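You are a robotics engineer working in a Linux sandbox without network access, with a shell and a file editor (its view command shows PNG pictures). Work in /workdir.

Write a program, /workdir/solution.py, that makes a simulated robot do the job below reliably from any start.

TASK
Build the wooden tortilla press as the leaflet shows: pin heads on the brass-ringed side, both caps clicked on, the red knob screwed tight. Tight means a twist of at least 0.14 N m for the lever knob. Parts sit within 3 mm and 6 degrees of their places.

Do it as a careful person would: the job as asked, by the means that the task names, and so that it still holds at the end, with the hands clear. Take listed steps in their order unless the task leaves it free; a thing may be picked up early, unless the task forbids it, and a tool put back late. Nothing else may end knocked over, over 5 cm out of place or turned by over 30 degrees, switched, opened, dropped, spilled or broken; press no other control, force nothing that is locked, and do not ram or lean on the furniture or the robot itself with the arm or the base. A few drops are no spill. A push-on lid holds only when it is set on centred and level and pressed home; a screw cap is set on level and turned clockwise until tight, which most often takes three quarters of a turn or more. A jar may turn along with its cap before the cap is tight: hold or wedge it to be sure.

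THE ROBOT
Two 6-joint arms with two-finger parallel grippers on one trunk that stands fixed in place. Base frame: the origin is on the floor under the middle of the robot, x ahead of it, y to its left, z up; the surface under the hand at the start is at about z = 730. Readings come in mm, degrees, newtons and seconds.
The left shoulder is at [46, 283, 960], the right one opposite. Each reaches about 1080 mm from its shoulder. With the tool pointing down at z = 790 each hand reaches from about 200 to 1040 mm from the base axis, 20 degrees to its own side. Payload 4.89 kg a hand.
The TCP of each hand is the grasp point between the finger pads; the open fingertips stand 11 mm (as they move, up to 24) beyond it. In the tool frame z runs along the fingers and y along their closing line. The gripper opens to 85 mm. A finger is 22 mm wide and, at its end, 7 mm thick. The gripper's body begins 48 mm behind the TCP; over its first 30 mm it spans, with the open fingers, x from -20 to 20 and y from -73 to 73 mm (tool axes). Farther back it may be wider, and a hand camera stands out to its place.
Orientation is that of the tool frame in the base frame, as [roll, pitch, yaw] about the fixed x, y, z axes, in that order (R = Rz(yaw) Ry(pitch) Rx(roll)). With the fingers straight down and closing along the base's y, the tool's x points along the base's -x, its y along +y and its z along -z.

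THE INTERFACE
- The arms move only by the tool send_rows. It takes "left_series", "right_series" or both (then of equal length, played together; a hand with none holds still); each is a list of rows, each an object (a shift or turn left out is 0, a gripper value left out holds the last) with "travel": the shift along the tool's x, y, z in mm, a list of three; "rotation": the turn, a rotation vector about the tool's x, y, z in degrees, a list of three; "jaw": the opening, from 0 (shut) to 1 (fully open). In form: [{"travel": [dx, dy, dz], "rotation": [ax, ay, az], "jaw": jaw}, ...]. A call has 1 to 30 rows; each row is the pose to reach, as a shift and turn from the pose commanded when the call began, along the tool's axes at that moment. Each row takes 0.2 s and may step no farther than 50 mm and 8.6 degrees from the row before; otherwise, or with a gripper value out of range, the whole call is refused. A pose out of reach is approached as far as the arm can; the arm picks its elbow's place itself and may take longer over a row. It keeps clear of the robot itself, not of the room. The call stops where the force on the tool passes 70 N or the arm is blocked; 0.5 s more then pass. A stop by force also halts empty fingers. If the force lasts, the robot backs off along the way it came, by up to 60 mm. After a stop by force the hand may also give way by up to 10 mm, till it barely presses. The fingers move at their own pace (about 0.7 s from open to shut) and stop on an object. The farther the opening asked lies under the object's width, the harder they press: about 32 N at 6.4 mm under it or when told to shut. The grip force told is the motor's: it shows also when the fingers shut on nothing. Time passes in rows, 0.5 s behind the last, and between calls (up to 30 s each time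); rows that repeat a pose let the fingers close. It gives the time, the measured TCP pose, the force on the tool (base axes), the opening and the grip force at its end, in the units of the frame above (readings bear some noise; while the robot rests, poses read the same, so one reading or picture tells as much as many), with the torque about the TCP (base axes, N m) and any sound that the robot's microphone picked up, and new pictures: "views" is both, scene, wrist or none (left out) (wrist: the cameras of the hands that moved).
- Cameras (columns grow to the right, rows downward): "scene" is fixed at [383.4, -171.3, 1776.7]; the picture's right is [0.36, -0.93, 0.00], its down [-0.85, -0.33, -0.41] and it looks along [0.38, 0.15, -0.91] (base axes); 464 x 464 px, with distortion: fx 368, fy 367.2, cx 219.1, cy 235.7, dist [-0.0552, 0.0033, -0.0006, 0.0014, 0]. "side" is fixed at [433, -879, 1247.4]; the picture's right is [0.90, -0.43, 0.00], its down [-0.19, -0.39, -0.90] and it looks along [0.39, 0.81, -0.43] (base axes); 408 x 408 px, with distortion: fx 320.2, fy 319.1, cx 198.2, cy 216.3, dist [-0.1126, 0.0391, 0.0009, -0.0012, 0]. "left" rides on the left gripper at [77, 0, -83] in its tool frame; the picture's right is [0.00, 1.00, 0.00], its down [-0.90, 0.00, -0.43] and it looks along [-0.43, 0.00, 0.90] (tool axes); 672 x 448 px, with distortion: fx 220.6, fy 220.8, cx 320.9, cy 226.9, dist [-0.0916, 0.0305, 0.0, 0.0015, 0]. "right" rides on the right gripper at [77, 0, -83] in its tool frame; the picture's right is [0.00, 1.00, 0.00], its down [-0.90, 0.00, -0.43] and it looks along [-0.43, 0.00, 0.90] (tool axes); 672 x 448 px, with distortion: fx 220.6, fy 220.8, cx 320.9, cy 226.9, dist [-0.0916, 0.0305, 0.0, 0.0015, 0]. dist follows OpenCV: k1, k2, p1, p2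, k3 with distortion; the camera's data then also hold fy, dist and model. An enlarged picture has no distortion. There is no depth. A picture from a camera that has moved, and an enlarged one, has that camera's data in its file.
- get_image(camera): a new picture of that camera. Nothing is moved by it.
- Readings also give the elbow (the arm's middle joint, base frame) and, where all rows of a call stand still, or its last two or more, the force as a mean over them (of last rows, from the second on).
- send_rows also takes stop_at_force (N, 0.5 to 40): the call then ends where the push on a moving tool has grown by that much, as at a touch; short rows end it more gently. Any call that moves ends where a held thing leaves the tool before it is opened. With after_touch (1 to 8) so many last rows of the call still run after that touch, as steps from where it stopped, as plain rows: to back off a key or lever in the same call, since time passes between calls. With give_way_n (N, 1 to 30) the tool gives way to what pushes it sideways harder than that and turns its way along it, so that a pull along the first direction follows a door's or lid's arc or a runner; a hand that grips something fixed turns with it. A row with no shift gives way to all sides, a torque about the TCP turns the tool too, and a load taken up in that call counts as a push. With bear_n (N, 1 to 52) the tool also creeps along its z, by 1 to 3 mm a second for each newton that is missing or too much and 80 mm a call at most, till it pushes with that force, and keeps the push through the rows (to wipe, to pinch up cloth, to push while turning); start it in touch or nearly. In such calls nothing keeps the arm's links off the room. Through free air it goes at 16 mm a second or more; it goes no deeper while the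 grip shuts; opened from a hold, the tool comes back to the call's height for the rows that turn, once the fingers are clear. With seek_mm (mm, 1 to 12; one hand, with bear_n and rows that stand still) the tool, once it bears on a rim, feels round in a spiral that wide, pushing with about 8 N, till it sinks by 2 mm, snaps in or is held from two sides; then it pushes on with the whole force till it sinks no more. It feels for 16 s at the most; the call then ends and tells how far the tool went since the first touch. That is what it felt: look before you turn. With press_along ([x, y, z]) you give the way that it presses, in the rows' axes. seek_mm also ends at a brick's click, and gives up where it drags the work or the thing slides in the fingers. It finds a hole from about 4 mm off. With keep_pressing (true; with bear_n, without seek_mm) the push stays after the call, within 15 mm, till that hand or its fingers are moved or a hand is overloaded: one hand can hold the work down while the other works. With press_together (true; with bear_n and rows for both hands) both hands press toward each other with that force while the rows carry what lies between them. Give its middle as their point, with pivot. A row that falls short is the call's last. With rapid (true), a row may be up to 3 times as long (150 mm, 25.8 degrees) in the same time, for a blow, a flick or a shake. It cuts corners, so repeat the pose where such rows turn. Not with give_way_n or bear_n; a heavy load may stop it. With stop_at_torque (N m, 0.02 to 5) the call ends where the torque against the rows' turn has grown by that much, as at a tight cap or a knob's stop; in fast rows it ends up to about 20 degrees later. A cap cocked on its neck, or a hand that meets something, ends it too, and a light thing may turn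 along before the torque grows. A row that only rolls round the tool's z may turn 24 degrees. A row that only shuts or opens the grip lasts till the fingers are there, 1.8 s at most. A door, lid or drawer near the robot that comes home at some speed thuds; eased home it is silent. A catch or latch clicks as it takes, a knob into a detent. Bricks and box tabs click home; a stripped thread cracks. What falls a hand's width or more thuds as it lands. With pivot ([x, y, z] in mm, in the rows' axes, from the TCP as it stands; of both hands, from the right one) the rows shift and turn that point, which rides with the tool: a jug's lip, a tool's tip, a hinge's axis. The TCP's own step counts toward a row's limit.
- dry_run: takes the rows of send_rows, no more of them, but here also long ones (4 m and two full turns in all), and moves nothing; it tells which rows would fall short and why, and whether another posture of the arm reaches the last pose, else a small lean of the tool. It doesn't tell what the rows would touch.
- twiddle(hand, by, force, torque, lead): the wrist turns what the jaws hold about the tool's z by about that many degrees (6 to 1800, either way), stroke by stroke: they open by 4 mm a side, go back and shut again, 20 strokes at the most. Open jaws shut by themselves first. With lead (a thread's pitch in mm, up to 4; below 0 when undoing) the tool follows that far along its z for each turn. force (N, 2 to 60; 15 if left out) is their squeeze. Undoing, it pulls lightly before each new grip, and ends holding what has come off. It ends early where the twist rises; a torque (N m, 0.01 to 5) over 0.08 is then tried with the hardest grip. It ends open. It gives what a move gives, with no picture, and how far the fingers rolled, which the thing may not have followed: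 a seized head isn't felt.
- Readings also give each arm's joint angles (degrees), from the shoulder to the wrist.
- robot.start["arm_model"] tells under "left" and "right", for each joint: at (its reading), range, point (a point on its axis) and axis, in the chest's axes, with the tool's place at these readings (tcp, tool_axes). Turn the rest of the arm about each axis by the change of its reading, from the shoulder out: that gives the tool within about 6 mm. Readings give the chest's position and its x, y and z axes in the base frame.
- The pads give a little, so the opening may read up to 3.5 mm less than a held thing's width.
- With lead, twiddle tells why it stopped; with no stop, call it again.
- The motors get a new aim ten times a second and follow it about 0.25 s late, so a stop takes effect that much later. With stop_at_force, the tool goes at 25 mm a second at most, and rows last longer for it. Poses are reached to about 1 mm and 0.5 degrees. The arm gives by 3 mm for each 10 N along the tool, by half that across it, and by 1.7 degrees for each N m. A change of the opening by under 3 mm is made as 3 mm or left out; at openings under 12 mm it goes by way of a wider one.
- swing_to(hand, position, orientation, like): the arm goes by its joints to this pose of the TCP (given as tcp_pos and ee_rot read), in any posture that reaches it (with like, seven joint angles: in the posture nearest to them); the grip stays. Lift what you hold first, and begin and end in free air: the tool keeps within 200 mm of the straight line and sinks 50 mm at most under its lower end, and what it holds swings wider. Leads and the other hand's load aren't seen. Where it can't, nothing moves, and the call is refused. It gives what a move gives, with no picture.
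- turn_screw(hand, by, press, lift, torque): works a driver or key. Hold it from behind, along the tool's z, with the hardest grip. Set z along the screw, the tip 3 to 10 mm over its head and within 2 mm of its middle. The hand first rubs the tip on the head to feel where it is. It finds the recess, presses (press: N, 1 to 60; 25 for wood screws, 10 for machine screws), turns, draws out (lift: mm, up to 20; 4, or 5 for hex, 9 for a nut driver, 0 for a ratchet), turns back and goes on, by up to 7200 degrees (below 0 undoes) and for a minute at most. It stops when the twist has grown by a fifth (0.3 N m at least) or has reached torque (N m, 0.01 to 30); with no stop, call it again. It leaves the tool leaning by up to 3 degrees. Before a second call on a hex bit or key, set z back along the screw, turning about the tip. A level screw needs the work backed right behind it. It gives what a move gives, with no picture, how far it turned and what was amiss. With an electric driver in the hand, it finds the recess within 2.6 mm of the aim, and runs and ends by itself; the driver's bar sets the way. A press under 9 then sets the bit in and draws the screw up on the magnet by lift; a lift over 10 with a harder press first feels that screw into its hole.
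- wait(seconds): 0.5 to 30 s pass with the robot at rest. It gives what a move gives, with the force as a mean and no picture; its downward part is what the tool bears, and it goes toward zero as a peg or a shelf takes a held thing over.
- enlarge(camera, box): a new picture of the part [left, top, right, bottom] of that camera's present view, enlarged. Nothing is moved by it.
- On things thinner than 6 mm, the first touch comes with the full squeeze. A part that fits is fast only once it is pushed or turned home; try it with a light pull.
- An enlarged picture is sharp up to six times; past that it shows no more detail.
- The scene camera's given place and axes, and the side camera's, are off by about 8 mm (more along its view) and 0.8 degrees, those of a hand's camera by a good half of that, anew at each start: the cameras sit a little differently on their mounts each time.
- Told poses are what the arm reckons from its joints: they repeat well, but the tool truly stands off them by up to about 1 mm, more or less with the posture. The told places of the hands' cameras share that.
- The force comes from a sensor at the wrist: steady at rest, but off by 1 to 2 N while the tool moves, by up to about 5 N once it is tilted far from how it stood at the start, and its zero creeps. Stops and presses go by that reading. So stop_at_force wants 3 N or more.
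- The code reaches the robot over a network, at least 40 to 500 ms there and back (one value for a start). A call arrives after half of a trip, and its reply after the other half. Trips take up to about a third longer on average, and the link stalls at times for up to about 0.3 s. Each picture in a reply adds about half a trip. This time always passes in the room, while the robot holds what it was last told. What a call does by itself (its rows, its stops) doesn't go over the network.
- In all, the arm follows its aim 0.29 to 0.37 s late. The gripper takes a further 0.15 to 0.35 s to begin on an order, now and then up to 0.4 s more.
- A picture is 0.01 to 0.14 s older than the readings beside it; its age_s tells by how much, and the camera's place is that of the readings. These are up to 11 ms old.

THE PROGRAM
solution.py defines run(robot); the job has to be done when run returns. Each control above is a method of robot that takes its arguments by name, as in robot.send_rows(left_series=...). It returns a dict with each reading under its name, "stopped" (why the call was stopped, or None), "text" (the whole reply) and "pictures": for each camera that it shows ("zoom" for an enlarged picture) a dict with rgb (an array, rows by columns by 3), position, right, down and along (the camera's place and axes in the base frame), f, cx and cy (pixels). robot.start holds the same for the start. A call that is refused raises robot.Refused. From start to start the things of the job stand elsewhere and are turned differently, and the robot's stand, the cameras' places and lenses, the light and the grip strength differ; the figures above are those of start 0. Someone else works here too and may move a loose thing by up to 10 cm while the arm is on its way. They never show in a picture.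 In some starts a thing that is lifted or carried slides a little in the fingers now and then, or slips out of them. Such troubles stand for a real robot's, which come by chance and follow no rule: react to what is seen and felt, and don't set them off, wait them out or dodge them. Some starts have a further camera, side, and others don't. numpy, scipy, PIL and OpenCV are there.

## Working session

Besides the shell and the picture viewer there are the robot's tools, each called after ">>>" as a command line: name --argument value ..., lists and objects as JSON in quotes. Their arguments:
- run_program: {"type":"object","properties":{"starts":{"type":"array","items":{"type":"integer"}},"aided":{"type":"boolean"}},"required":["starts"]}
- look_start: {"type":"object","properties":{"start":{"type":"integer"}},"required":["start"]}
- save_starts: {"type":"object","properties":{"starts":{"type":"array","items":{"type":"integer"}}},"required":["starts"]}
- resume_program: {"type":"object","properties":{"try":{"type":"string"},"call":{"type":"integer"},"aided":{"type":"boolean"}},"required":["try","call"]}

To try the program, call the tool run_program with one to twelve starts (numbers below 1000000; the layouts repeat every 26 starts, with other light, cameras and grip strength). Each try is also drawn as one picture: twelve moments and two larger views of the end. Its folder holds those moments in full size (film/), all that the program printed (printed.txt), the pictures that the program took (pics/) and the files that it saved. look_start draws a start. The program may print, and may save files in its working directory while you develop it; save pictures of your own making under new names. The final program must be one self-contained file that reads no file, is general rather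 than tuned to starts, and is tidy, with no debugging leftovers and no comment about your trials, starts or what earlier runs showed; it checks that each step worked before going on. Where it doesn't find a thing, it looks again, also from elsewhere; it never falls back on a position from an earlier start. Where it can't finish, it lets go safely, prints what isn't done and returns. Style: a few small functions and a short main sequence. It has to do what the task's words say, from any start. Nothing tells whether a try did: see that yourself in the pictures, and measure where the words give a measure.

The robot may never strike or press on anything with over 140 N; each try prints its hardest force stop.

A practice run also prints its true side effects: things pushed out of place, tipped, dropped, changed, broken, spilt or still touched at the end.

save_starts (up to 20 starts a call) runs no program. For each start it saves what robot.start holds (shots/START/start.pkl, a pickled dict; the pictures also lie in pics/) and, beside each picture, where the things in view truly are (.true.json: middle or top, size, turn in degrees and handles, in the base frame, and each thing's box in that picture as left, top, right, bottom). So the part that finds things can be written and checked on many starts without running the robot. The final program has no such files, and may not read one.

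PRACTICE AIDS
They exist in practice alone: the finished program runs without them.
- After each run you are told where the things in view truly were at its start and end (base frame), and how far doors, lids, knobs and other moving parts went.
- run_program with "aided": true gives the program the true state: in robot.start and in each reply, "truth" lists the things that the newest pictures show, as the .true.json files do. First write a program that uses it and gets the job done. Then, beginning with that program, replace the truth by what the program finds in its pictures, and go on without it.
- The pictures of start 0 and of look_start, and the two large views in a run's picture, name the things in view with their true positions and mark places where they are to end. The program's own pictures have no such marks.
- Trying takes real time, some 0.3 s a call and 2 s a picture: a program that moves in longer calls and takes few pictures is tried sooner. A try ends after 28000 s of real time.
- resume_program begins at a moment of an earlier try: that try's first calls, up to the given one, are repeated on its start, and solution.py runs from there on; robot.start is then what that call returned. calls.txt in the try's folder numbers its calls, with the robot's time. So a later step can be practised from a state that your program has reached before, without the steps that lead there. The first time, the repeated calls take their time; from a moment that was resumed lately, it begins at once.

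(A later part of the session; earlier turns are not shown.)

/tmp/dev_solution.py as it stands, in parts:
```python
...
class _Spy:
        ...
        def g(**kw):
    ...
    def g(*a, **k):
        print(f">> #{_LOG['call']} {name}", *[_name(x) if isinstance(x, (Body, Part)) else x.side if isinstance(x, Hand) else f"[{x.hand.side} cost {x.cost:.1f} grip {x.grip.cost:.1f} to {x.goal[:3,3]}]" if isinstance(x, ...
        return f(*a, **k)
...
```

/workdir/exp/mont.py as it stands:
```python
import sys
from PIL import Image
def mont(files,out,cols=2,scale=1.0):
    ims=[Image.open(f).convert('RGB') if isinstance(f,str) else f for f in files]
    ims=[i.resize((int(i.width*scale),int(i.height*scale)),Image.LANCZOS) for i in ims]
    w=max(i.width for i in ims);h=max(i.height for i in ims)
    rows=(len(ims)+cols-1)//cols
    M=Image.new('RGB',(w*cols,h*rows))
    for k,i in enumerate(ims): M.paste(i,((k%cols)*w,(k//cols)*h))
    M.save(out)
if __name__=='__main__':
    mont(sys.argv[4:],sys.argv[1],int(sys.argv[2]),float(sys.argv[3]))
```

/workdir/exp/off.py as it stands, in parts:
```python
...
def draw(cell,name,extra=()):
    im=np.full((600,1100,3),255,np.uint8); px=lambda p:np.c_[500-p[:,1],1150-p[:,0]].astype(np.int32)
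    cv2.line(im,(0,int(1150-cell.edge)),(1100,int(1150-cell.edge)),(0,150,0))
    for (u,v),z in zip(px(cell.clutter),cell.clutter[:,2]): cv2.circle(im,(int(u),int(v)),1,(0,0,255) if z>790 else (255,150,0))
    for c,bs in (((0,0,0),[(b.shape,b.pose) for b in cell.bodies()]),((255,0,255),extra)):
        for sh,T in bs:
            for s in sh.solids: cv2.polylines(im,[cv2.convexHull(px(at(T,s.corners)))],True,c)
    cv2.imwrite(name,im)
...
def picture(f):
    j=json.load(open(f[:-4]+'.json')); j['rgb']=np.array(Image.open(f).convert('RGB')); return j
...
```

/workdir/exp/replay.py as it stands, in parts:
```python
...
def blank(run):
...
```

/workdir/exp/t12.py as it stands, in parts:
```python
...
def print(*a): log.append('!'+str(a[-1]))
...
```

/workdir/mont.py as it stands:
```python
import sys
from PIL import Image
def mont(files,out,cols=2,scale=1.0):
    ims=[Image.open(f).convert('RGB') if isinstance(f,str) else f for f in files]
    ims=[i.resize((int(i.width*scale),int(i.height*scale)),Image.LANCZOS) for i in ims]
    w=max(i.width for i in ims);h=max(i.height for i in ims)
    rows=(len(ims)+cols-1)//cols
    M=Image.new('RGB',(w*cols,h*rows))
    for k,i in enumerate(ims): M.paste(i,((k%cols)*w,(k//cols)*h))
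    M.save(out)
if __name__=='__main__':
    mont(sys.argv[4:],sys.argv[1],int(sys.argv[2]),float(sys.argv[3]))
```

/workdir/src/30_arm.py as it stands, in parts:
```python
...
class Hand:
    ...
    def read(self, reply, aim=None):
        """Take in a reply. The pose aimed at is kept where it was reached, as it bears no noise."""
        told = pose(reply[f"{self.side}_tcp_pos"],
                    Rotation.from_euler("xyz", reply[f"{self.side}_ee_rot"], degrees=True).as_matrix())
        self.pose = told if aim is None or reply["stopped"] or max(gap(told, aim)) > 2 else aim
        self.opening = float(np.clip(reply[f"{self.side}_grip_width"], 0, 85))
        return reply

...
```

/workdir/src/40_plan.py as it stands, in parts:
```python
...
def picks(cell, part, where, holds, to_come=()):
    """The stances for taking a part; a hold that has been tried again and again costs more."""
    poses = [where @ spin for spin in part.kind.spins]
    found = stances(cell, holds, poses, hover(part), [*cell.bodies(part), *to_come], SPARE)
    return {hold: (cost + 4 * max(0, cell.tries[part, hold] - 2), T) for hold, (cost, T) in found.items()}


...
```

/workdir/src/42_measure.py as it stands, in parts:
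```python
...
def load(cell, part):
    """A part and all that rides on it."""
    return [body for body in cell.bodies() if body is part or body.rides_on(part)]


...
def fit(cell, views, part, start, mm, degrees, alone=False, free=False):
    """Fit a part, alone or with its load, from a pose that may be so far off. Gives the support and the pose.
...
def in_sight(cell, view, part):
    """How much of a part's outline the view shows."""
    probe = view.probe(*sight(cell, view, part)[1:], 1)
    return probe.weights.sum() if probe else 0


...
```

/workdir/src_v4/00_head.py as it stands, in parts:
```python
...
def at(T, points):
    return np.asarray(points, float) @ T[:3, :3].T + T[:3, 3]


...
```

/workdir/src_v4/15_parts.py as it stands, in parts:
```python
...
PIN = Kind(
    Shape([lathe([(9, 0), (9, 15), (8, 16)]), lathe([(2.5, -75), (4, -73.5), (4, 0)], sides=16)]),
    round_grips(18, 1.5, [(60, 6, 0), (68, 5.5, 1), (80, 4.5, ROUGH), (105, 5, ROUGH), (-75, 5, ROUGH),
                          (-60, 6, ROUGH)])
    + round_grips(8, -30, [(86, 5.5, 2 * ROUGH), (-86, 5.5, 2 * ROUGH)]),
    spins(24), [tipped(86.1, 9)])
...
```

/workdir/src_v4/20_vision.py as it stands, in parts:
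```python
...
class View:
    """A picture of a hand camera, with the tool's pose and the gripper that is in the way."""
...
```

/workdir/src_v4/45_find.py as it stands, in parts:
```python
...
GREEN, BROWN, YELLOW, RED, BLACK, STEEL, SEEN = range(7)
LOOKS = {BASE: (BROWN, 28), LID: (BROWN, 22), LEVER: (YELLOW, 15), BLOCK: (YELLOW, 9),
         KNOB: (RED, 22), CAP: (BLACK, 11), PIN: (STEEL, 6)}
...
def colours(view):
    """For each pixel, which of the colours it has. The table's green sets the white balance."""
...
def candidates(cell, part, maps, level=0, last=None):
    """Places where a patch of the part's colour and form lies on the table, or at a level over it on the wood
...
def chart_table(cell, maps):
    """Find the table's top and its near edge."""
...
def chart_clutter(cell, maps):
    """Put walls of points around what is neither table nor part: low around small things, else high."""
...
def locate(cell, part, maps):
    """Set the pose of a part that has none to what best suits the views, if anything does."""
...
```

```bash
cd /workdir && python mont.py v/m.png 4 0.8 $(for s in 21 47 73 99 23 24 25 49 50 51 41 20; do echo shots/$s/pics/000_scene.png; done) && python - <<'P'
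import pickle,json,glob
for s in sorted(int(p.split('/')[1]) for p in glob.glob('shots/*')):
    d=pickle.load(open(f'shots/{s}/start.pkl','rb'))
    t=json.load(open(f'shots/{s}/pics/000_scene.true.json'))
    t=t if isinstance(t,list) else t.get('things',t)
    b=[x for x in t if 'base' in x.get('name','')]
    print(s, d['left_tcp_pos'], d['left_ee_rot'], d['right_tcp_pos'], d['right_ee_rot'], d['chest position'], [round(v) for v in d['pictures']['scene']['position']], [ (x.get('middle'),x.get('turn')) for x in b])
P
```

```text
0 [678.1, 224.4, 1047.3] [180.0, 0.0, 180.0] [643.8, -341.6, 1047.0] [180.0, 0.0, -180.0] [0.1, 0.1, 960.0] [383, -171, 1777] [(None, None)]
1 [669.1, 128.6, 983.5] [-180.0, 0.0, 180.0] [640.0, -418.9, 1049.2] [-180.0, 0.1, -180.0] [-0.1, 0.1, 960.1] [199, -752, 1436] [(None, None)]
2 [545.4, 131.2, 1034.1] [-179.6, 0.4, 179.9] [501.1, -339.2, 1031.3] [179.9, 0.1, -180.0] [0.1, -0.0, 960.0] [646, -235, 1814] [(None, None)]
3 [558.0, 54.9, 1074.1] [179.9, 0.0, 180.0] [526.9, -336.9, 1074.6] [180.0, 0.0, -180.0] [0.1, 0.0, 960.0] [601, -496, 1760] [(None, None)]
4 [598.1, 73.1, 989.0] [-179.9, 0.0, 180.0] [551.8, -423.2, 1027.7] [180.0, 0.0, -180.0] [0.1, 0.1, 960.0] [416, -874, 1110] [(None, None)]
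5 [546.7, 124.5, 1053.2] [-180.0, -0.1, -179.9] [652.8, -368.5, 1061.1] [-179.9, 0.1, -180.0] [0.1, 0.0, 959.9] [324, -840, 1394] [(None, None)]
6 [536.3, 164.3, 1088.1] [180.0, 0.0, 180.0] [628.0, -410.3, 1071.0] [180.0, 0.0, 180.0] [0.0, -0.0, 959.9] [669, 833, 1652] [(None, None)]
7 [594.9, 83.8, 1030.2] [180.0, 0.0, 180.0] [534.1, -378.7, 996.7] [-180.0, 0.0, -180.0] [0.1, -0.1, 960.1] [540, -428, 1766] [(None, None)]
8 [537.1, 159.8, 1079.9] [180.0, 0.0, -180.0] [550.3, -401.9, 1078.7] [-179.9, 0.0, 180.0] [0.0, -0.0, 960.1] [499, -220, 1832] [(None, None)]
9 [558.0, 50.8, 1050.3] [-180.0, 0.0, -180.0] [675.7, -434.5, 1091.0] [-180.0, 0.0, 180.0] [-0.0, 0.1, 960.0] [71, -750, 1175] [(None, None)]
10 [560.9, 14.0, 1031.1] [180.0, 0.0, -179.9] [506.0, -403.3, 1071.5] [-179.9, 0.0, -180.0] [0.2, -0.2, 960.0] [443, -399, 1789] [(None, None)]
11 [533.8, 171.3, 983.9] [-180.0, 0.0, 180.0] [558.3, -279.1, 1049.4] [-180.0, 0.0, -180.0] [0.1, 0.1, 960.1] [577, -273, 1848] [(None, None)]
12 [549.1, 113.1, 1044.1] [-180.0, 0.0, -180.0] [466.3, -388.5, 1085.0] [-179.9, 0.1, 180.0] [0.1, 0.1, 960.1] [472, -405, 1800] [(None, None)]
20 [545.3, 129.8, 1023.9] [180.0, 0.0, -180.0] [648.7, -443.7, 1009.3] [180.0, 0.0, -180.0] [0.2, -0.1, 960.0] [438, -255, 1841] [(None, None)]
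21 [465.6, -88.3, 1035.6] [-180.0, 0.0, 180.0] [207.7, -913.9, 1022.4] [180.0, 0.0, -180.0] [0.0, -0.0, 959.8] [110, -593, 1851] [(None, None)]
23 [548.0, 118.1, 1040.8] [180.0, 0.0, 180.0] [527.5, -275.8, 1076.5] [-180.0, 0.0, 180.0] [-0.1, -0.1, 960.0] [554, -672, 1700] [(None, None)]
24 [600.8, 110.6, 1053.1] [-180.0, 0.0, 180.0] [580.3, -397.6, 1081.4] [-179.7, 0.0, -180.0] [-0.2, 0.0, 960.0] [581, -749, 1662] [(None, None)]
25 [539.1, 152.6, 1011.9] [-180.0, 0.0, 180.0] [593.0, -410.1, 1070.2] [-179.9, 0.1, 179.8] [-0.2, -0.1, 960.1] [575, -256, 1842] [(None, None)]
26 [547.3, 121.6, 988.7] [-180.0, 0.0, -180.0] [506.1, -330.7, 1021.0] [-180.0, 0.0, 180.0] [-0.0, 0.3, 960.1] [500, -339, 1779] [(None, None)]
27 [547.2, 118.8, 1089.1] [-180.0, -0.1, 180.0] [623.4, -498.3, 982.7] [-180.0, 0.1, 179.9] [-0.2, 0.0, 960.1] [569, -356, 1859] [(None, None)]
28 [579.1, 136.7, 1075.2] [179.9, 0.0, -180.0] [629.7, -364.1, 1081.3] [-179.8, 0.1, 180.0] [0.1, -0.1, 959.9] [674, -752, 1565] [(None, None)]
29 [545.6, 128.3, 1043.8] [-180.0, 0.0, 180.0] [601.5, -402.3, 1017.7] [-179.9, -0.1, 180.0] [0.1, 0.1, 960.0] [524, -297, 1802] [(None, None)]
30 [539.1, 153.6, 1058.6] [180.0, 0.0, -179.9] [558.6, -386.6, 1009.2] [-180.0, 0.0, -180.0] [0.0, -0.2, 960.2] [614, -167, 1800] [(None, None)]
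31 [550.1, 110.0, 1011.8] [-180.0, 0.0, -180.0] [642.0, -318.5, 1066.2] [180.0, 0.0, 180.0] [-0.1, 0.1, 960.1] [561, -431, 1799] [(None, None)]
32 [555.9, 71.5, 1083.3] [180.0, 0.0, -180.0] [522.7, -291.4, 1030.2] [-180.0, 0.0, -180.0] [-0.1, 0.0, 960.0] [613, -481, 1747] [(None, None)]
33 [558.3, 48.9, 1059.2] [179.9, 0.0, -180.0] [613.1, -524.4, 1006.6] [-180.0, 0.1, 180.0] [0.1, -0.1, 960.0] [508, -81, 2163] [(None, None)]
34 [547.3, 121.3, 987.5] [-180.0, 0.0, 180.0] [488.2, -336.6, 1078.2] [180.0, 0.1, -179.9] [0.1, 0.0, 960.0] [478, -286, 1818] [(None, None)]
35 [582.8, 142.4, 1050.7] [180.0, 0.0, -180.0] [543.9, -504.9, 995.6] [180.0, 0.0, 180.0] [-0.1, 0.0, 960.0] [422, -318, 1782] [(None, None)]
36 [644.6, 55.9, 1009.9] [-180.0, 0.0, 180.0] [529.3, -528.2, 1078.5] [-180.0, 0.1, 180.0] [-0.1, 0.0, 960.0] [618, -243, 1856] [(None, None)]
37 [550.3, 107.2, 1089.0] [180.0, -0.1, -179.9] [663.9, -368.7, 1038.4] [-179.8, 0.1, -180.0] [0.1, 0.1, 960.0] [572, -374, 1823] [(None, None)]
38 [549.5, 110.1, 996.0] [180.0, 0.0, -180.0] [560.3, -515.7, 1020.7] [179.9, 0.0, -180.0] [-0.0, -0.1, 959.9] [423, -344, 1799] [(None, None)]
41 [534.4, 166.5, 1027.0] [-180.0, 0.0, 180.0] [585.7, -325.8, 1001.8] [180.0, 0.0, -180.0] [-0.0, -0.3, 959.9] [527, -182, 1833] [(None, None)]
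47 [556.7, -66.5, 1073.5] [180.0, 0.0, 180.0] [207.9, -918.4, 1087.4] [179.9, 0.0, -180.0] [0.1, -0.0, 960.0] [356, -509, 1906] [(None, None)]
49 [608.3, 232.9, 1069.7] [-179.9, 0.0, -180.0] [574.8, -386.9, 1073.4] [-179.8, 0.1, -180.0] [0.1, 0.1, 960.1] [794, -859, 1558] [(None, None)]
50 [559.9, 23.8, 1035.0] [180.0, 0.0, 180.0] [595.6, -432.2, 999.2] [180.0, 0.0, -179.9] [-0.0, 0.0, 960.1] [623, -382, 1818] [(None, None)]
51 [553.2, 83.6, 1031.3] [-180.0, 0.0, 179.9] [565.8, -370.3, 1055.7] [-179.8, 0.1, -179.8] [-0.0, 0.2, 959.9] [398, -432, 2131] [(None, None)]
52 [596.2, 199.0, 1032.6] [-180.0, 0.0, -180.0] [669.0, -370.5, 1000.6] [-179.9, 0.0, 180.0] [-0.2, -0.1, 959.9] [456, -300, 1777] [(None, None)]
53 [551.7, 99.6, 1091.1] [180.0, 0.0, 180.0] [486.5, -391.4, 1040.0] [-179.9, 0.0, 180.0] [0.0, 0.0, 959.8] [641, -427, 1852] [(None, None)]
54 [557.1, 58.4, 1026.8] [179.9, -0.1, 179.9] [566.3, -397.2, 1062.9] [-179.8, 0.0, -179.9] [0.2, -0.1, 960.0] [618, -647, 1642] [(None, None)]
55 [546.2, 127.3, 1058.9] [180.0, 0.1, -180.0] [557.2, -482.7, 1009.7] [-180.0, 0.0, -180.0] [-0.1, 0.0, 959.9] [552, -388, 1788] [(None, None)]
56 [554.6, 82.4, 1086.2] [180.0, 0.0, -180.0] [581.1, -453.8, 1081.9] [180.0, 0.1, -180.0] [-0.2, 0.2, 959.9] [418, -254, 2099] [(None, None)]
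57 [619.5, 185.4, 1025.7] [-180.0, 0.0, 180.0] [524.9, -300.5, 1041.3] [180.0, 0.0, -180.0] [0.0, -0.1, 960.1] [559, -779, 1586] [(None, None)]
58 [555.1, 77.6, 1023.0] [-180.0, 0.0, 180.0] [561.1, -466.0, 1054.2] [180.0, 0.0, 179.9] [-0.0, 0.0, 959.9] [750, 842, 1645] [(None, None)]
73 [560.6, -2.1, 1053.5] [-180.0, 0.0, -179.9] [457.2, -653.6, 1035.0] [180.0, 0.0, 180.0] [-0.0, 0.0, 960.1] [82, -223, 2154] [(None, None)]
99 [466.3, -86.7, 1039.0] [180.0, 0.0, -180.0] [208.0, -913.9, 1054.5] [-180.0, 0.0, 180.0] [0.0, 0.1, 960.0] [160, -510, 1872] [(None, None)]
```

View /workdir/v/m.png

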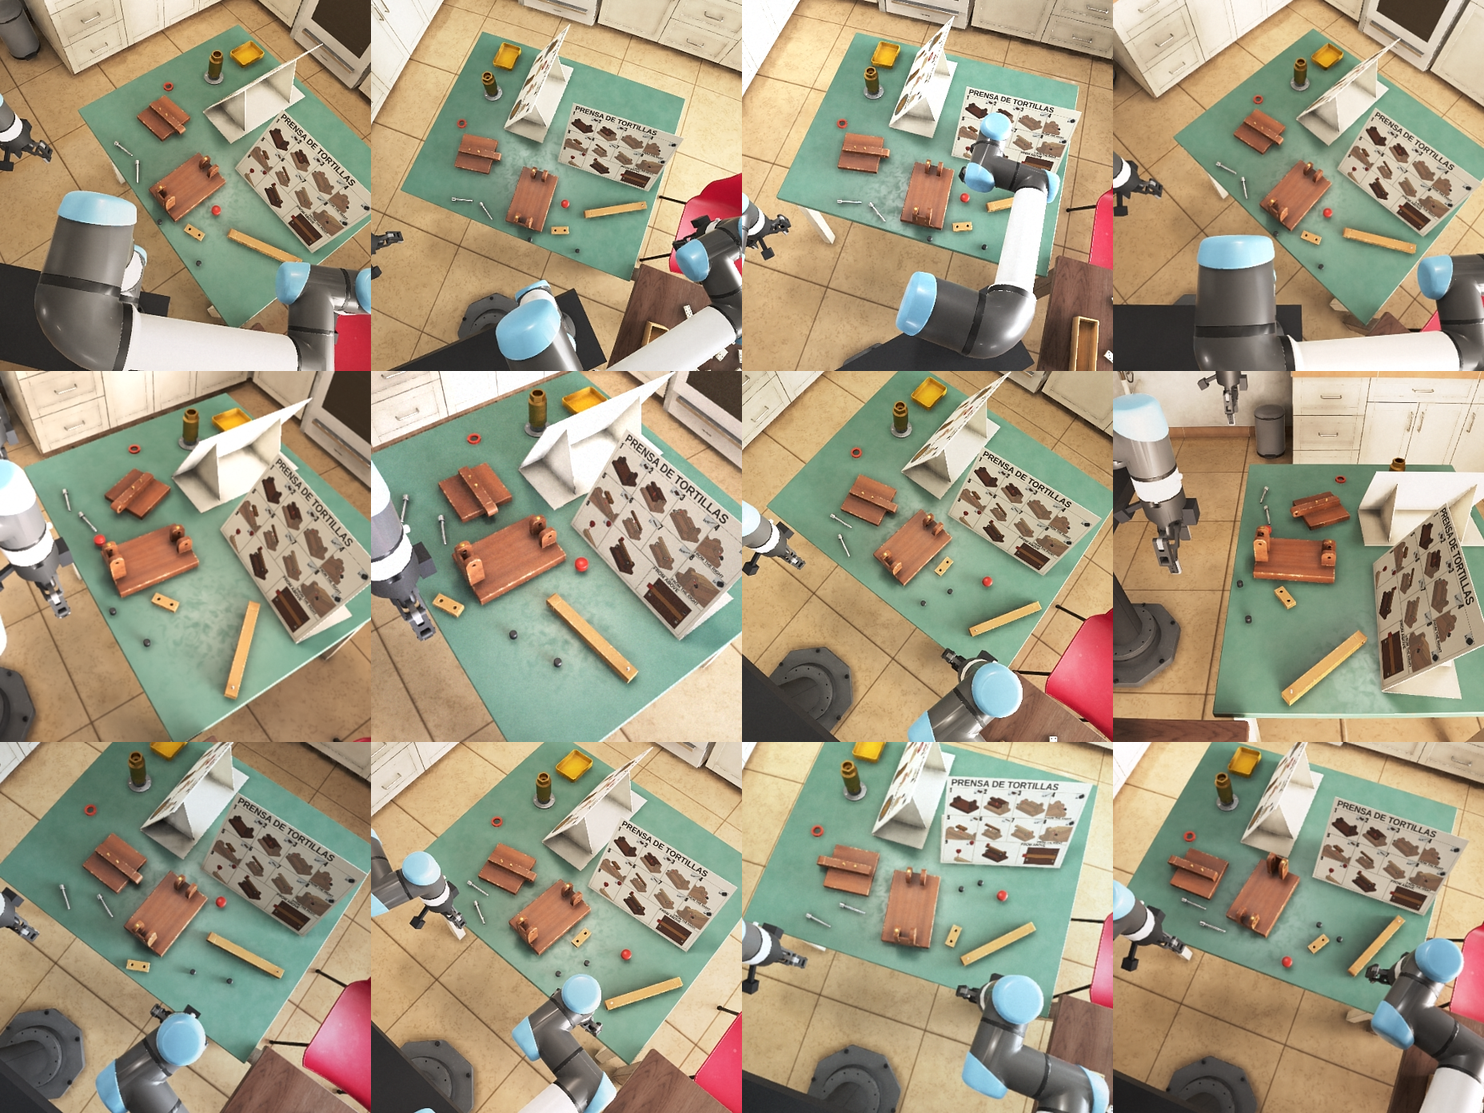

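```bash
cd /workdir && cat shots/47/pics/000_scene.true.json | head -c 700; echo; cat exp/off.py; cat exp/t2.py; cat exp/t12.py; cat exp/replay.py; cat dev_common.py; cat exp/m3.py; cat lg.sh
```

```text
{"time_s": 0.0, "things": [{"name": "press base", "centre": [571.0, -543.0, 790.0], "size": [160.0, 250.0, 121.0], "yaw": -131.0, "tilt": 0, "foot_top_z": [730.0, 851.0], "box": [168, 208, 234, 290]}, {"name": "press lid", "centre": [851.0, -408.0, 759.0], "size": [160.0, 198.0, 59.0], "yaw": 143.0, "tilt": 0, "foot_top_z": [730.0, 789.0], "box": [104, 167, 164, 219]}, {"name": "pressure block", "centre": [400.0, -596.0, 737.0], "size": [30.0, 72.0, 14.0], "yaw": 157.0, "tilt": 0, "foot_top_z": [730.0, 744.0], "box": [225, 283, 247, 293]}, {"name": "press lever", "centre": [384.0, -847.0, 749.0], "size": [30.0, 268.0, 38.0], "yaw": 165.0, "tilt": 0, "foot_top_z": [730.0, 768.0], "box": [266,
exec(open('/workdir/exp/load.py').read()); exec(open('/workdir/dev_common.py').read()); exec(open('/workdir/exp/fake.py').read())
print=_say
def state(f):
    R=Fake(pickle.load(open('/workdir/shots/0/start.pkl','rb'))); cell=_load(R,f)
    for h in cell.hands: h.pose=R.T[h.side]=pose((500, 430 * SIDES[h.side], 1020)) @ tool(180)
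    for h,(T,w) in zip(cell.hands,pickle.load(open(f,'rb')).get('hands',[])): h.pose=R.T[h.side]=T; h.opening=R.w[h.side]=w
    return cell
def draw(cell,name,extra=()):
    im=np.full((600,1100,3),255,np.uint8); px=lambda p:np.c_[500-p[:,1],1150-p[:,0]].astype(np.int32)
    cv2.line(im,(0,int(1150-cell.edge)),(1100,int(1150-cell.edge)),(0,150,0))
    for (u,v),z in zip(px(cell.clutter),cell.clutter[:,2]): cv2.circle(im,(int(u),int(v)),1,(0,0,255) if z>790 else (255,150,0))
    for c,bs in (((0,0,0),[(b.shape,b.pose) for b in cell.bodies()]),((255,0,255),extra)):
        for sh,T in bs:
            for s in sh.solids: cv2.polylines(im,[cv2.convexHull(px(at(T,s.corners)))],True,c)
    cv2.imwrite(name,im)
import json
def zooms(run): return sorted(glob.glob(f'/workdir/runs/{run}/pics/*zoom.png'))
def picture(f):
    j=json.load(open(f[:-4]+'.json')); j['rgb']=np.array(Image.open(f).convert('RGB')); return j
def find_zoom(run,tag):
    o=cv2.imread(f'/workdir/runs/{run}/{tag}.png')[::8,::8].astype(int)
    return min(zooms(run),key=lambda f:abs(cv2.imread(f)[::8,::8]-o).mean())
def view_of(run,tag,side,opening):
    d=pickle.load(open(glob.glob(f'/workdir/runs/{run}/state*.pkl')[0],'rb'))
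    return View(picture(find_zoom(run,tag)),Body(None,d['mounts'][side=='right']),opening)
def state_before(run,call): return state(max((f for f in glob.glob(f'/workdir/runs/{run}/state*.pkl') if int(f.split('state')[-1][:-4])<=call),key=lambda f:int(f.split('state')[-1][:-4])))
def rectify(view,T,xs,ys,z,s=6):
    g=np.stack(np.meshgrid(np.arange(*ys,1/s),np.arange(*xs,1/s)),2); P=np.c_[g[...,1].ravel(),g[...,0].ravel(),np.full(g.size//2,z)]
    im=sample(view.picture['rgb'],view.pixels(at(T,P)).reshape(g.shape))[...,::-1].copy()
    for y in range(int(np.ceil(ys[0]/10))*10,ys[1],10): u=int((y-ys[0])*s); cv2.line(im,(u,0),(u,8),(0,0,255)); cv2.putText(im,str(y),(u-12,20),0,.4,(0,0,255))
    return im
# offline planner fuzz: python exp/t2.py seed n statefile...
exec(open('/workdir/exp/off.py').read())
from lay import layout
def adjust(*a): return 1.
def flips(part,T): return [T,T]
def chart_clutter(*a): pass
def print(*a): log.append('!'+str(a[-1]))
_take=take
def take(cell,plan,part):
    R.expect=lambda d:plan.grip.width if plan.hand.side==d else 0
    log.append(f"{part.name.replace('lever ','').replace('lid ','')}:{plan.hand.side[0]}{plan.cost:.0f}")
    if part.name==victim[0]:
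        victim[0]=None; P=part.pose
        for _ in range(200):
            a=rng.uniform(0,6.3); T=shifted(P,rng.uniform(50,100)*np.array([np.cos(a),np.sin(a),0]))
            if cell.holds(at(T,part.shape.corners)-(10,0,0)) and cell.clearance([(part.shape,T)],cell.bodies(part))>=8 and np.hypot(*T[:2,3])<1050: part.pose=T; log.append(f'moved{T[:2,3].round()}'); break
        return False
    r=_take(cell,plan,part); R.expect=lambda d:0; return r
def survey(cell):
    if cell.edge: raise SystemError('resurvey')
    cell.edge,cell.top,cell.clutter=TABLES[k]
    for t in layout(k):
        kd,T=truth_pose(t)
        p=next((p for p in cell.parts if p.kind is kd and p.pose is None),None)
        if p and not any(q.kind is kd and q.pose is not None and gap(q.pose,T)[0]<15 for q in cell.parts): p.pose=T
_bs=building_site
def building_site(cell):
    T=_bs(cell); log.append(f"site{T[:2,3].round()}{gap(T,cell.base.pose)[1]:.0f}"); return T
_push=push_in
def push_in(*a): _push(*a); return True
Fake.twiddle=lambda s,**k: dict(s.reply(),text='torque asked')
TABLES=pickle.load(open('exp/tables.pkl','rb'))
seed=int(sys.argv[1])
for k in map(int,sys.argv[2:]):
    rng=np.random.default_rng(seed*100+k); victim=[rng.choice([p.name for p in kit()[1:]]+['lid','lever']) if seed else None]
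    R=Fake(pickle.load(open(f'shots/{k}/start.pkl','rb'))); log=[]; t0=time.time()
    try: run(R)
    except SystemError as e: log.append('FAIL')
    except Trouble as e: log.append('FAIL '+str(e))
    _say(k,*log,f'sim {R.t:.0f} cpu {time.time()-t0:.0f}',flush=True)
# offline planner fuzz: python exp/t2.py seed n statefile...
exec(open('/workdir/exp/off.py').read())
from lay import layout
def adjust(*a): return 1.
def flips(part,T): return [T,T]
def chart_clutter(*a): pass
def print(*a): log.append('!'+str(a[-1]))
_take=take
def take(cell,plan,part):
    R.expect=lambda d:plan.grip.width if plan.hand.side==d else 0
    log.append(f"{part.name.replace('lever ','2').replace('lid ','1')}:{plan.hand.side[0]}{plan.cost:.0f}"+(f"{part.pose[:2,3].round()}>{plan.goal[:3,3].round()}" if DUMP else ""))
    if part.name==victim[0]:
        victim[0]=None; P=part.pose
        for _ in range(200):
            a=rng.uniform(0,6.3); T=shifted(P,rng.uniform(50,100)*np.array([np.cos(a),np.sin(a),0]))
            if cell.holds(at(T,part.shape.corners)-(10,0,0)) and cell.clearance([(part.shape,T)],cell.bodies(part))>=8 and np.hypot(*T[:2,3])<1050: part.pose=T; log.append(f'moved{T[:2,3].round()}'); break
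        return False
    r=_take(cell,plan,part); R.expect=lambda d:0; return r
def survey(cell):
    if cell.edge: raise SystemError('resurvey')
    cell.edge,cell.top,cell.clutter=TABLES[k]
    U=rng.uniform
    for p in sorted(cell.parts,key=lambda p:[BASE,LID,LEVER,PIN,BLOCK,KNOB,CAP].index(p.kind)):
        for _ in range(3000):
            x,y,a={BASE:(U(760,905),U(-180,-40),rng.choice([-90,90])+U(-20,20)),LID:(U(870,975),U(80,205),U(0,360)),LEVER:(U(760,1005),U(-520,-150),U(0,360)),PIN:(U(645,830),U(0,250),U(-20,45)+90)}.get(p.kind,(U(645,1020),U(-555,110),U(0,360)))
            T=flat(x,y,a)@p.kind.rests[0]; T=shifted(T,((x,y,0)-at(T,p.shape.centre))*(1,1,0))
            if cell.holds(at(T,p.shape.corners)-(10,0,0)) and cell.clearance([(p.shape,T)],cell.bodies(p),18)>=18 and np.hypot(x,y)<1080: p.pose=T; break
        else: raise SystemError('no layout')
    if DUMP: _save(cell,'start')
_bs=building_site
def building_site(cell):
    T=_bs(cell); log.append(f"site{T[:2,3].round()}{gap(T,cell.base.pose)[1]:.0f}"); return T
_push=push_in
def push_in(*a): _push(*a); return True
Fake.twiddle=lambda s,**k: dict(s.reply(),text='torque asked')
TABLES=pickle.load(open('exp/tables.pkl','rb'))

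DUMP=len(sys.argv)>3
_travel=travel
def travel(cell,hand,goal,opening=None):
    try: _travel(cell,hand,goal,opening)
    except Trouble as e:
        log.append(f'noway{hand.pose[:3,3].round()}{goal[:3,3].round()}'); raise
_lg=let_go
def let_go(cell):
    global CELL; CELL=cell
    if any(p.loose for p in cell.parts): draw(cell,f'v/fuzz{seed}.png'); _LOG['call']=900000+seed; _save(cell,'x'); import os; os.replace(f'state{900000+seed}.pkl',f'v/fuzz{seed}.pkl')
    _lg(cell)
for seed in range(int(sys.argv[1]),int(sys.argv[2])):
    rng=np.random.default_rng(seed); k=int(rng.integers(13)); victim=[rng.choice([p.name for p in kit()[1:]]+['lid','lever'])]
    R=Fake(pickle.load(open(f'shots/0/start.pkl','rb'))); log=[]; t0=time.time()
    try: run(R)
    except SystemError as e: log.append('FAIL '+str(e))
    except (Trouble,AssertionError) as e: log.append('FAIL '+str(e)[:200])
    _say(seed,k,*log,f'sim {R.t:.0f} cpu {time.time()-t0:.0f}',flush=True)
exec(open('/workdir/exp/off.py').read()); adjust=_adjust
def blank(run):
    "a cell with the mounts calibrated from a run's first pictures"
    cell=Cell(Fake(pickle.load(open('/workdir/shots/0/start.pkl','rb')))); P=[picture(f) for f in zooms(run)]
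    for k,hand in enumerate(cell.hands):
        sights=[]
        for pic,o in zip(P[2*k:2*k+2],(30,85)):
            view=View(pic,hand.mount,o); pads,solids=Shape([pad(s,o) for s in (-1,1)]),view.gripper.shape.solids
            sights.append((view,Body(pads,view.tool),[Body(Shape(solids[2:4]+solids[5:]),view.tool)]))
        adjust(sights,hand.mount,CAMERA,(5,5,6,.4,.4,.4))
    return cell,P


# ================================================================ development hooks
import time as _time, sys as _sys
np.set_printoptions(precision=2, suppress=True, linewidth=200)
_LOG = dict(n=0, call=0, truth=[])
_say = print
def print(*a, **k):
    with open('log.txt', 'a') as f: _say(*a, **k, file=f)
    if a and isinstance(a[0], str) and a[0] in ('Setback:', 'Not done:'): _say(f"#{_LOG['call']}", *[str(x)[:110] for x in a[1:]])
_adjust = adjust
def _name(b): return getattr(b, 'name', 'body')
def _overlay(view, items, name):
    im = np.ascontiguousarray(view.picture['rgb'][..., ::-1]).copy()
    for b, others, colour in items:
        eye = at(inv(b.pose), view.camera[:3, 3])
        scale = view.picture['f'] / max(np.linalg.norm(b.shape.centre - eye), .8 * b.shape.radius)
        p, _, _, l = b.shape.outline(eye, 5 / scale)
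        seen = view.shows(at(b.pose, l), [b, *others])
        for u, v in view.pixels(at(b.pose, p[seen])).round().astype(int): im[v, u] = colour; im[v, u + 1] = colour
    cv2.imwrite(name, im)
def adjust(sights, mover, frame, tolerances):
    before = mover.pose
    s = _adjust(sights, mover, frame, tolerances)
    if mover is not sights[0][0].mount and _LOG.get('on', True):
        v, b, o = sights[0]
        if not hasattr(v, 'tag'):
            _LOG['n'] += 1; v.tag = f"o{_LOG['n']:03d}"; v.items = {}
        for _, c, o in sights: v.items[c] = (c, o, (0, 0, 255) if isinstance(getattr(c, 'carrier', None), Hand) else (255, 255, 0))
        _overlay(v, v.items.values(), v.tag + '.png')
        print(f"   fit {v.tag} f{v.picture['f']:.0f} {_name(b)} sup {s:.2f}", twist(inv(before) @ mover.pose))
    return s
class _Spy:
    def __init__(s, robot): s.robot = robot
    def __getattr__(s, k):
        f = getattr(s.robot, k)
        if k == 'start': return dict(f, pictures=_LOG.get('pictures') or f['pictures'])
        if k == 'Refused': return f
        def g(**kw):
            r = f(**kw); _LOG['call'] += 1; _LOG['last'] = r
            if r.get('truth') and k in ('enlarge', 'get_image'):
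                new = r['truth']; _LOG['truth'] = new + [t for t in _LOG['truth'] if not any(n['name'] == t['name'] and (t['name'] not in ('hinge pin', 'pin cap') or np.linalg.norm(np.subtract(n['centre'], t['centre'])) < 10) for n in new)][:20]
            if k in ('enlarge', 'get_image', 'wait'): return r
            opts = {a: b for a, b in kw.items() if not a.endswith('_series')}
            sides = [a[:-7] for a in kw if a.endswith('_series')] or [kw.get('hand', 'left')]
            extra = [l for l in r['text'].split('\n') if not l.startswith(('left', 'right', 'chest', 'time_s', 'truth')) and 'joints allow' not in l and not l.startswith('hardest') and l.strip()]
            if 'leant' in r['text'] or 'thud' in r['text'] or 'crack' in r['text']: _say(f"#{_LOG['call']}", extra[0][:80])
            if opts or extra or r['stopped']:
                print(f" #{_LOG['call']} {k} {opts}", *[f"{d[0]} p{np.array(r[d+'_tcp_pos'])} F{np.array(r[d+'_force'])} T{np.array(r[d+'_torque'])} w{r[d+'_grip_width']}" for d in sides], ' / '.join(extra).replace('the force on the tool changed by as much as was asked; the commanded pose now lies on the row\'s line, as far along as the tool got','touch')[:400])
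            return r
        return g
def _trace(name):
    f = globals()[name]
    def g(*a, **k):
        print(f">> #{_LOG['call']} {name}", *[_name(x) if isinstance(x, (Body, Part)) else x.side if isinstance(x, Hand) else f"[{x.hand.side} cost {x.cost:.1f} grip {x.grip.cost:.1f} to {x.goal[:3,3]}]" if isinstance(x, Plan) else '' for x in a])
        return f(*a, **k)
    globals()[name] = g
def truth_pose(t):
    k = {'press base': BASE, 'press lid': LID, 'pressure block': BLOCK, 'press lever': LEVER, 'hinge pin': PIN, 'lever knob': KNOB, 'pin cap': CAP}.get(t['name'])
    if k is None: return None, None
    T = flat(*t['centre'][:2], t['yaw'] + 90 * (k is PIN)) @ k.rests[0]
    return k, shifted(T, (t['centre'] - at(T, k.shape.centre)) * (1, 1, 0))

import pickle as _pickle
def _save(cell, tag):
    ref = lambda c: None if c is None else ('h', c.side) if isinstance(c, Hand) else ('p', c.name)
    _pickle.dump(dict(parts=[(ref(p.carrier), p.offset) for p in cell.parts], lost=[p.lost for p in cell.parts], mounts=[h.mount.pose for h in cell.hands], hands=[(h.pose,h.opening) for h in cell.hands], call=_LOG['call'], n=_LOG['n'],
        table=(cell.edge, cell.top, cell.clutter), pictures={k: dict(v, rgb=None) for k, v in cell.robot.start['pictures'].items()}), open(f'state{_LOG["call"]}.pkl', 'wb'))
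    print(f'== checkpoint {tag} call {_LOG["call"]}')
def _load(robot, f):
    d = _pickle.load(open(f, 'rb')); _LOG.update(pictures=d['pictures'], call=d['call'], n=d['n'])
    cell = Cell(robot); cell.edge, cell.top, cell.clutter = d['table']
    for h, m in zip(cell.hands, d['mounts']): h.mount.pose = m
    for p, (c, o) in zip(cell.parts, d['parts']):
        p.carrier = None if c is None else next(x for x in cell.hands if x.side == c[1]) if c[0] == 'h' else next(x for x in cell.parts if x.name == c[1])
        p.offset = o
        if c and c[0] == 'h': p.carrier.part = p
    for p, n in zip(cell.parts, d.get('lost', [n > 1 for n in d.get('doubts', [])])): p.lost = n and p.carrier is None
    return cell
def _truth(*names):
    r = _LOG['last']
    print('   truth:', *[f"{t['name']} {t.get('centre')} y{t.get('yaw')};" for t in r.get('truth', []) if any(n in t['name'] for n in names)])
for _n in ('take','shift','aim','slide_base','search','drag','let_go','back_pin','set_down','true_up'): _trace(_n)
_survey=survey
def survey(cell):
    _LOG['on']=False
    try:
        if cell.edge: _save(cell,'survey')
        return _survey(cell)
    finally:
        _LOG['on']=True
        print('   found:',*[f"{p.name} {'-' if p.pose is None else _off(p)};" for p in cell.parts if p.carrier is None])
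def _step(f):
    def g(cell,part):
        _save(cell,f.__name__+' '+part.name); f(cell,part)
    return g
for _k in STEPS: STEPS[_k]=_step(STEPS[_k])
tighten=_step(tighten)
def _true(p):
    T=[t for t in _LOG['truth'] if truth_pose(t)[0] is p.kind]
    c=at(p.pose,p.shape.centre)
    return min(T,key=lambda t:np.linalg.norm(c-t['centre'])) if T else None
def _off(p):
    t=_true(p)
    return '?' if t is None else f"{(t['centre']-at(p.pose,p.shape.centre)).round(1)} t{t['tilt']}"
_fit_held=fit_held
def fit_held(cell,view,hand):
    a=_off(hand.part); s=_fit_held(cell,view,hand); print('   held',hand.part.name,'true-believed',a,'->',_off(hand.part),'base',_off(cell.base)); return s
_measure=measure
def measure(cell,hand,part):
    try:
        return _measure(cell,hand,part)
    finally: _LOG['on']=True; print('   measured',part.name,'true-believed',_off(part),f'/{np.degrees(np.arccos(part.pose[2,2].clip(-1,1))):.0f}',*(['off seat',twist(inv(part.home)@part.pose)] if part.carrier else []))
_examine=examine
def examine(cell,part,views):
    s,T=_examine(cell,part,views); P=part.pose; part.pose=T
    print(f'   examined {part.name} {len(views)} views sup {s:.2f} at',at(T,part.shape.centre).round(0),f'tilt {np.degrees(np.arccos(T[2,2].clip(-1,1))):.0f} off',_off(part))
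    if views:
        _LOG['n']+=1; _overlay(views[0],[sight(cell,views[0],part)[1:]+((255,255,0),)],f"o{_LOG['n']:03d}.png"); print(f"     o{_LOG['n']:03d}")
    part.pose=P; return s,T
_inspect=inspect
def inspect(cell):
    print(f">> #{_LOG['call']} inspect"); _inspect(cell)
    for p in load(cell,cell.base)[1:]:
        if p.big:
            t,b=_true(p),_true(cell.base)
            rel=(at(inv(flat(*b['centre'][:2],b['yaw'])),t['centre'])-at(p.seat,p.shape.centre))[:2] if t and b else '?'
            print('   lies',p.name,twist(inv(p.home)@p.pose)[[0,1,5]],'true',rel)
_travel=travel
def travel(cell,hand,goal,opening=None):
    try: _travel(cell,hand,goal,opening)
    except Trouble as e:
        if 'no clear' in str(e): _save(cell,'noway'); print('   noway',hand.side,goal.round(3).tolist(),opening)
        raise
_run=run
def _verdict(robot):
    things=robot.get_image(camera='scene').get('truth',[])+_LOG['truth']
    b=next((t for t in things if t['name']=='press base'),None)
    if not b: return
    parts=kit(); base=parts[0]; base.pose=flat(*b['centre'][:2],b['yaw']); out=[]
    for p in parts[1:]:
        c=at(p.home,p.shape.centre); T=[t for t in things if truth_pose(t)[0] is p.kind]
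        T=[t for t in T if np.linalg.norm(c-t['centre'])<20][:1]
        out.append(f"{p.name.split()[-1]} "+(','.join(f'{v:.0f}' for v in (T[0]['centre']-c)@base.pose[:3,:3]).replace('-0','0') if T else 'OFF'))
    _say('end:','; '.join(out))
def run(robot):
    try: _run(_Spy(robot))
    finally:
        _say('calls',_LOG['call'],'t',_LOG['last'].get('time_s')); _verdict(robot)
#!/bin/bash
# lg.sh run from to : log lines between two call numbers
python - "$@" <<'Q'
import sys,re
on=False; a,b=int(sys.argv[2]),int(sys.argv[3]); n=0
for l in open(f'/workdir/runs/{sys.argv[1]}/log.txt'):
    m=re.search(r'#(\d+)|call (\d+)',l)
    if m: n=int(m.group(1) or m.group(2))
    if a<=n<=b and 'found:' not in l or 'found:' in l and a<=n<=b and len(sys.argv)>4:
        l=re.sub(r' +',' ',l.strip()); l=re.sub(r' T\[.*?\]','',l); l=l.replace('send_rows ','').replace("'stop_at_force': ",'').replace('true-believed','err').replace('stopped in row','row').replace('[ ','[').replace(' ]',']')
        l=re.sub(r'\((left|right) hand\)','',l); l=re.sub(r'(-?\d+\.\d)\d',r'\1',l)
        print(l[:230 if 'found' not in l else 400])
Q
```

```bash
cd /workdir && export OMP_NUM_THREADS=1 OPENBLAS_NUM_THREADS=1 && cat exp/load.py exp/fake.py; cat runs/033_start41/printed.txt | head; cat > exp/n5.py <<'P'
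exec(open('/workdir/exp/replay.py').read())
run=sys.argv[1]
cell,P=blank(run)
maps=[]
for pic,h in zip(P[4:8],(0,0,1,1)):
    v=View(pic,cell.hands[h].mount,85); maps.append((v,colours(v)))
chart_table(cell,maps); print(cell.edge)
wanted=sorted(cell.parts,key=lambda part: list(LOOKS).index(part.kind))
for part in wanted:
    if part.kind is PIN:
        for score,T in candidates(cell,part,maps):
            part.pose=T
            shown = sorted(((in_sight(cell, view, part), view) for view, _ in maps), key=first, reverse=True)
            fits = [fit(cell, [view], part, T, 4, 3) for amount, view in shown[:2] if amount]
            print('  cand',round(score,2),at(T,part.shape.centre).round(),[round(s,2) for s,_ in fits])
        part.pose=None
    locate(cell,part,maps); print(part.name, None if part.pose is None else at(part.pose,part.shape.centre).round())
ims=[np.hstack([v.picture['rgb'][...,::-1],(np.dstack([m[...,STEEL],m[...,GREEN]*.5,m[...,BLACK]])*255).astype(np.uint8)]) for v,m in maps]
cv2.imwrite('v/m.png',np.vstack(ims))
P
python exp/n5.py 033_start41
```

```text
import glob,pickle,sys,time
for f in sorted(glob.glob('/workdir/src/*.py')): exec(compile(open(f).read(),f,'exec'))
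np.set_printoptions(precision=2, suppress=True, linewidth=160)
from mont import mont
from PIL import Image
class Fake:
    class Refused(Exception): pass
    def __init__(s,start,truth=None):
        s.start=dict(start,truth=truth); s.T={d:pose(start[d+'_tcp_pos'],Rotation.from_euler('xyz',start[d+'_ee_rot'],degrees=True).as_matrix()) for d in SIDES}
        s.w={d:85. for d in SIDES}; s.t=0; s.pics=0; s.expect=lambda d:0
    def reply(s,**k):
        r=dict(stopped=None,text='snap',**k)
        for d in SIDES:
            r[d+'_tcp_pos']=s.T[d][:3,3].tolist(); r[d+'_ee_rot']=Rotation.from_matrix(s.T[d][:3,:3]).as_euler('xyz',degrees=True).tolist(); r[d+'_grip_width']=s.w[d]; r[d+'_force']=[0,0,0]; r[d+'_torque']=[0,0,0]
        return r
    def send_rows(s,**k):
        for d in SIDES:
            rows=k.get(d+'_series')
            if not rows: continue
            assert len(rows)<=30
            T0=P=s.T[d]
            for r in rows:
                T=T0@nudge(np.r_[r['travel'],r['rotation']]); a,b=gap(P,T); assert a<=50 and b<=(8.6 if a>.01 else 24),(a,b); P=T
                q=joints(d,T); assert q is not None and abs(q[5])<175,(d,T,q)
                if 'jaw' in r: s.w[d]=r['jaw']*85 if r['jaw']>0 else s.expect(d)
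            s.T[d]=T; n=len(rows)
        s.t+=n*.2+.5
        return s.reply()
    def pic(s,d):
        s.pics+=1; C=s.T[d]@CAMERA
        return dict(rgb=np.zeros((448,672,3),np.uint8),position=C[:3,3],right=C[:3,0],down=C[:3,1],along=C[:3,2],f=400,cx=336,cy=224)
    def enlarge(s,camera,box): return s.reply(pictures={'zoom':s.pic(camera)})
    def get_image(s,camera): return s.reply(pictures={camera:s.pic(camera)})
    def twiddle(s,**k): return s.reply()
    def wait(s,**k): return s.reply()
Setback: the lever pin is out of reach
Setback: the lever pin had to be dragged
Setback: the lever pin had to be dragged
Setback: the lever pin had to be dragged
Setback: the lever pin had to be dragged
Not done: fitting the lever pin, fitting the lever cap, fitting the knob, tightening the knob
610.0
base [821. -57. 790.]
lid [890. 203. 759.]
lever [ 793. -366.  749.]
block [ 774. -218.  737.]
knob [ 954. -337.  745.]
lid cap [ 940. -198.  738.]
lever cap [ 982. -254.  739.]
  cand 0.91 [762. 135. 737.] [np.float64(0.73), np.float64(0.81)]
  cand 0.9 [1068. -292.  737.] [np.float64(0.45), np.float64(0.56)]
  cand 0.89 [688. 230. 737.] [np.float64(0.76), np.float64(0.77)]
lid pin [762. 133. 737.]
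  cand 0.9 [1068. -292.  737.] [np.float64(0.45), np.float64(0.56)]
  cand 0.89 [688. 230. 737.] [np.float64(0.76), np.float64(0.77)]
  cand 0.88 [1098. -398.  737.] [np.float64(0.5), np.float64(0.44)]
lever pin [686. 231. 737.]
```

```bash
cd /workdir && export OMP_NUM_THREADS=1 OPENBLAS_NUM_THREADS=1 && cat >> exp/n5.py <<'P'
chart_clutter(cell,maps); draw(cell,'v/d.png')
p=cell.parts[6]; print(p.name,p.pose)
print({(h.side,g.cost):round(c,1) for (h,g),(c,T) in picks(cell,p,p.pose,product(cell.hands,p.kind.grips)).items()})
P
python exp/n5.py 033_start41 | tail -6; python mont.py v/m2.png 2 0.6 v/m.png v/d.png
```

```text
lever pin [686. 231. 737.]
lever pin [[  0.01  -0.98   0.19 691.45]
 [  0.07   0.19   0.98 259.42]
 [ -1.     0.     0.07 738.99]
 [  0.     0.     0.     1.  ]]
{('left', 0): np.float64(0.0), ('left', 1): np.float64(0.5), ('left', 5.0): np.float64(2.5), ('left', 10.0): np.float64(5.0), ('right', 5.0): np.float64(3.4)}
```

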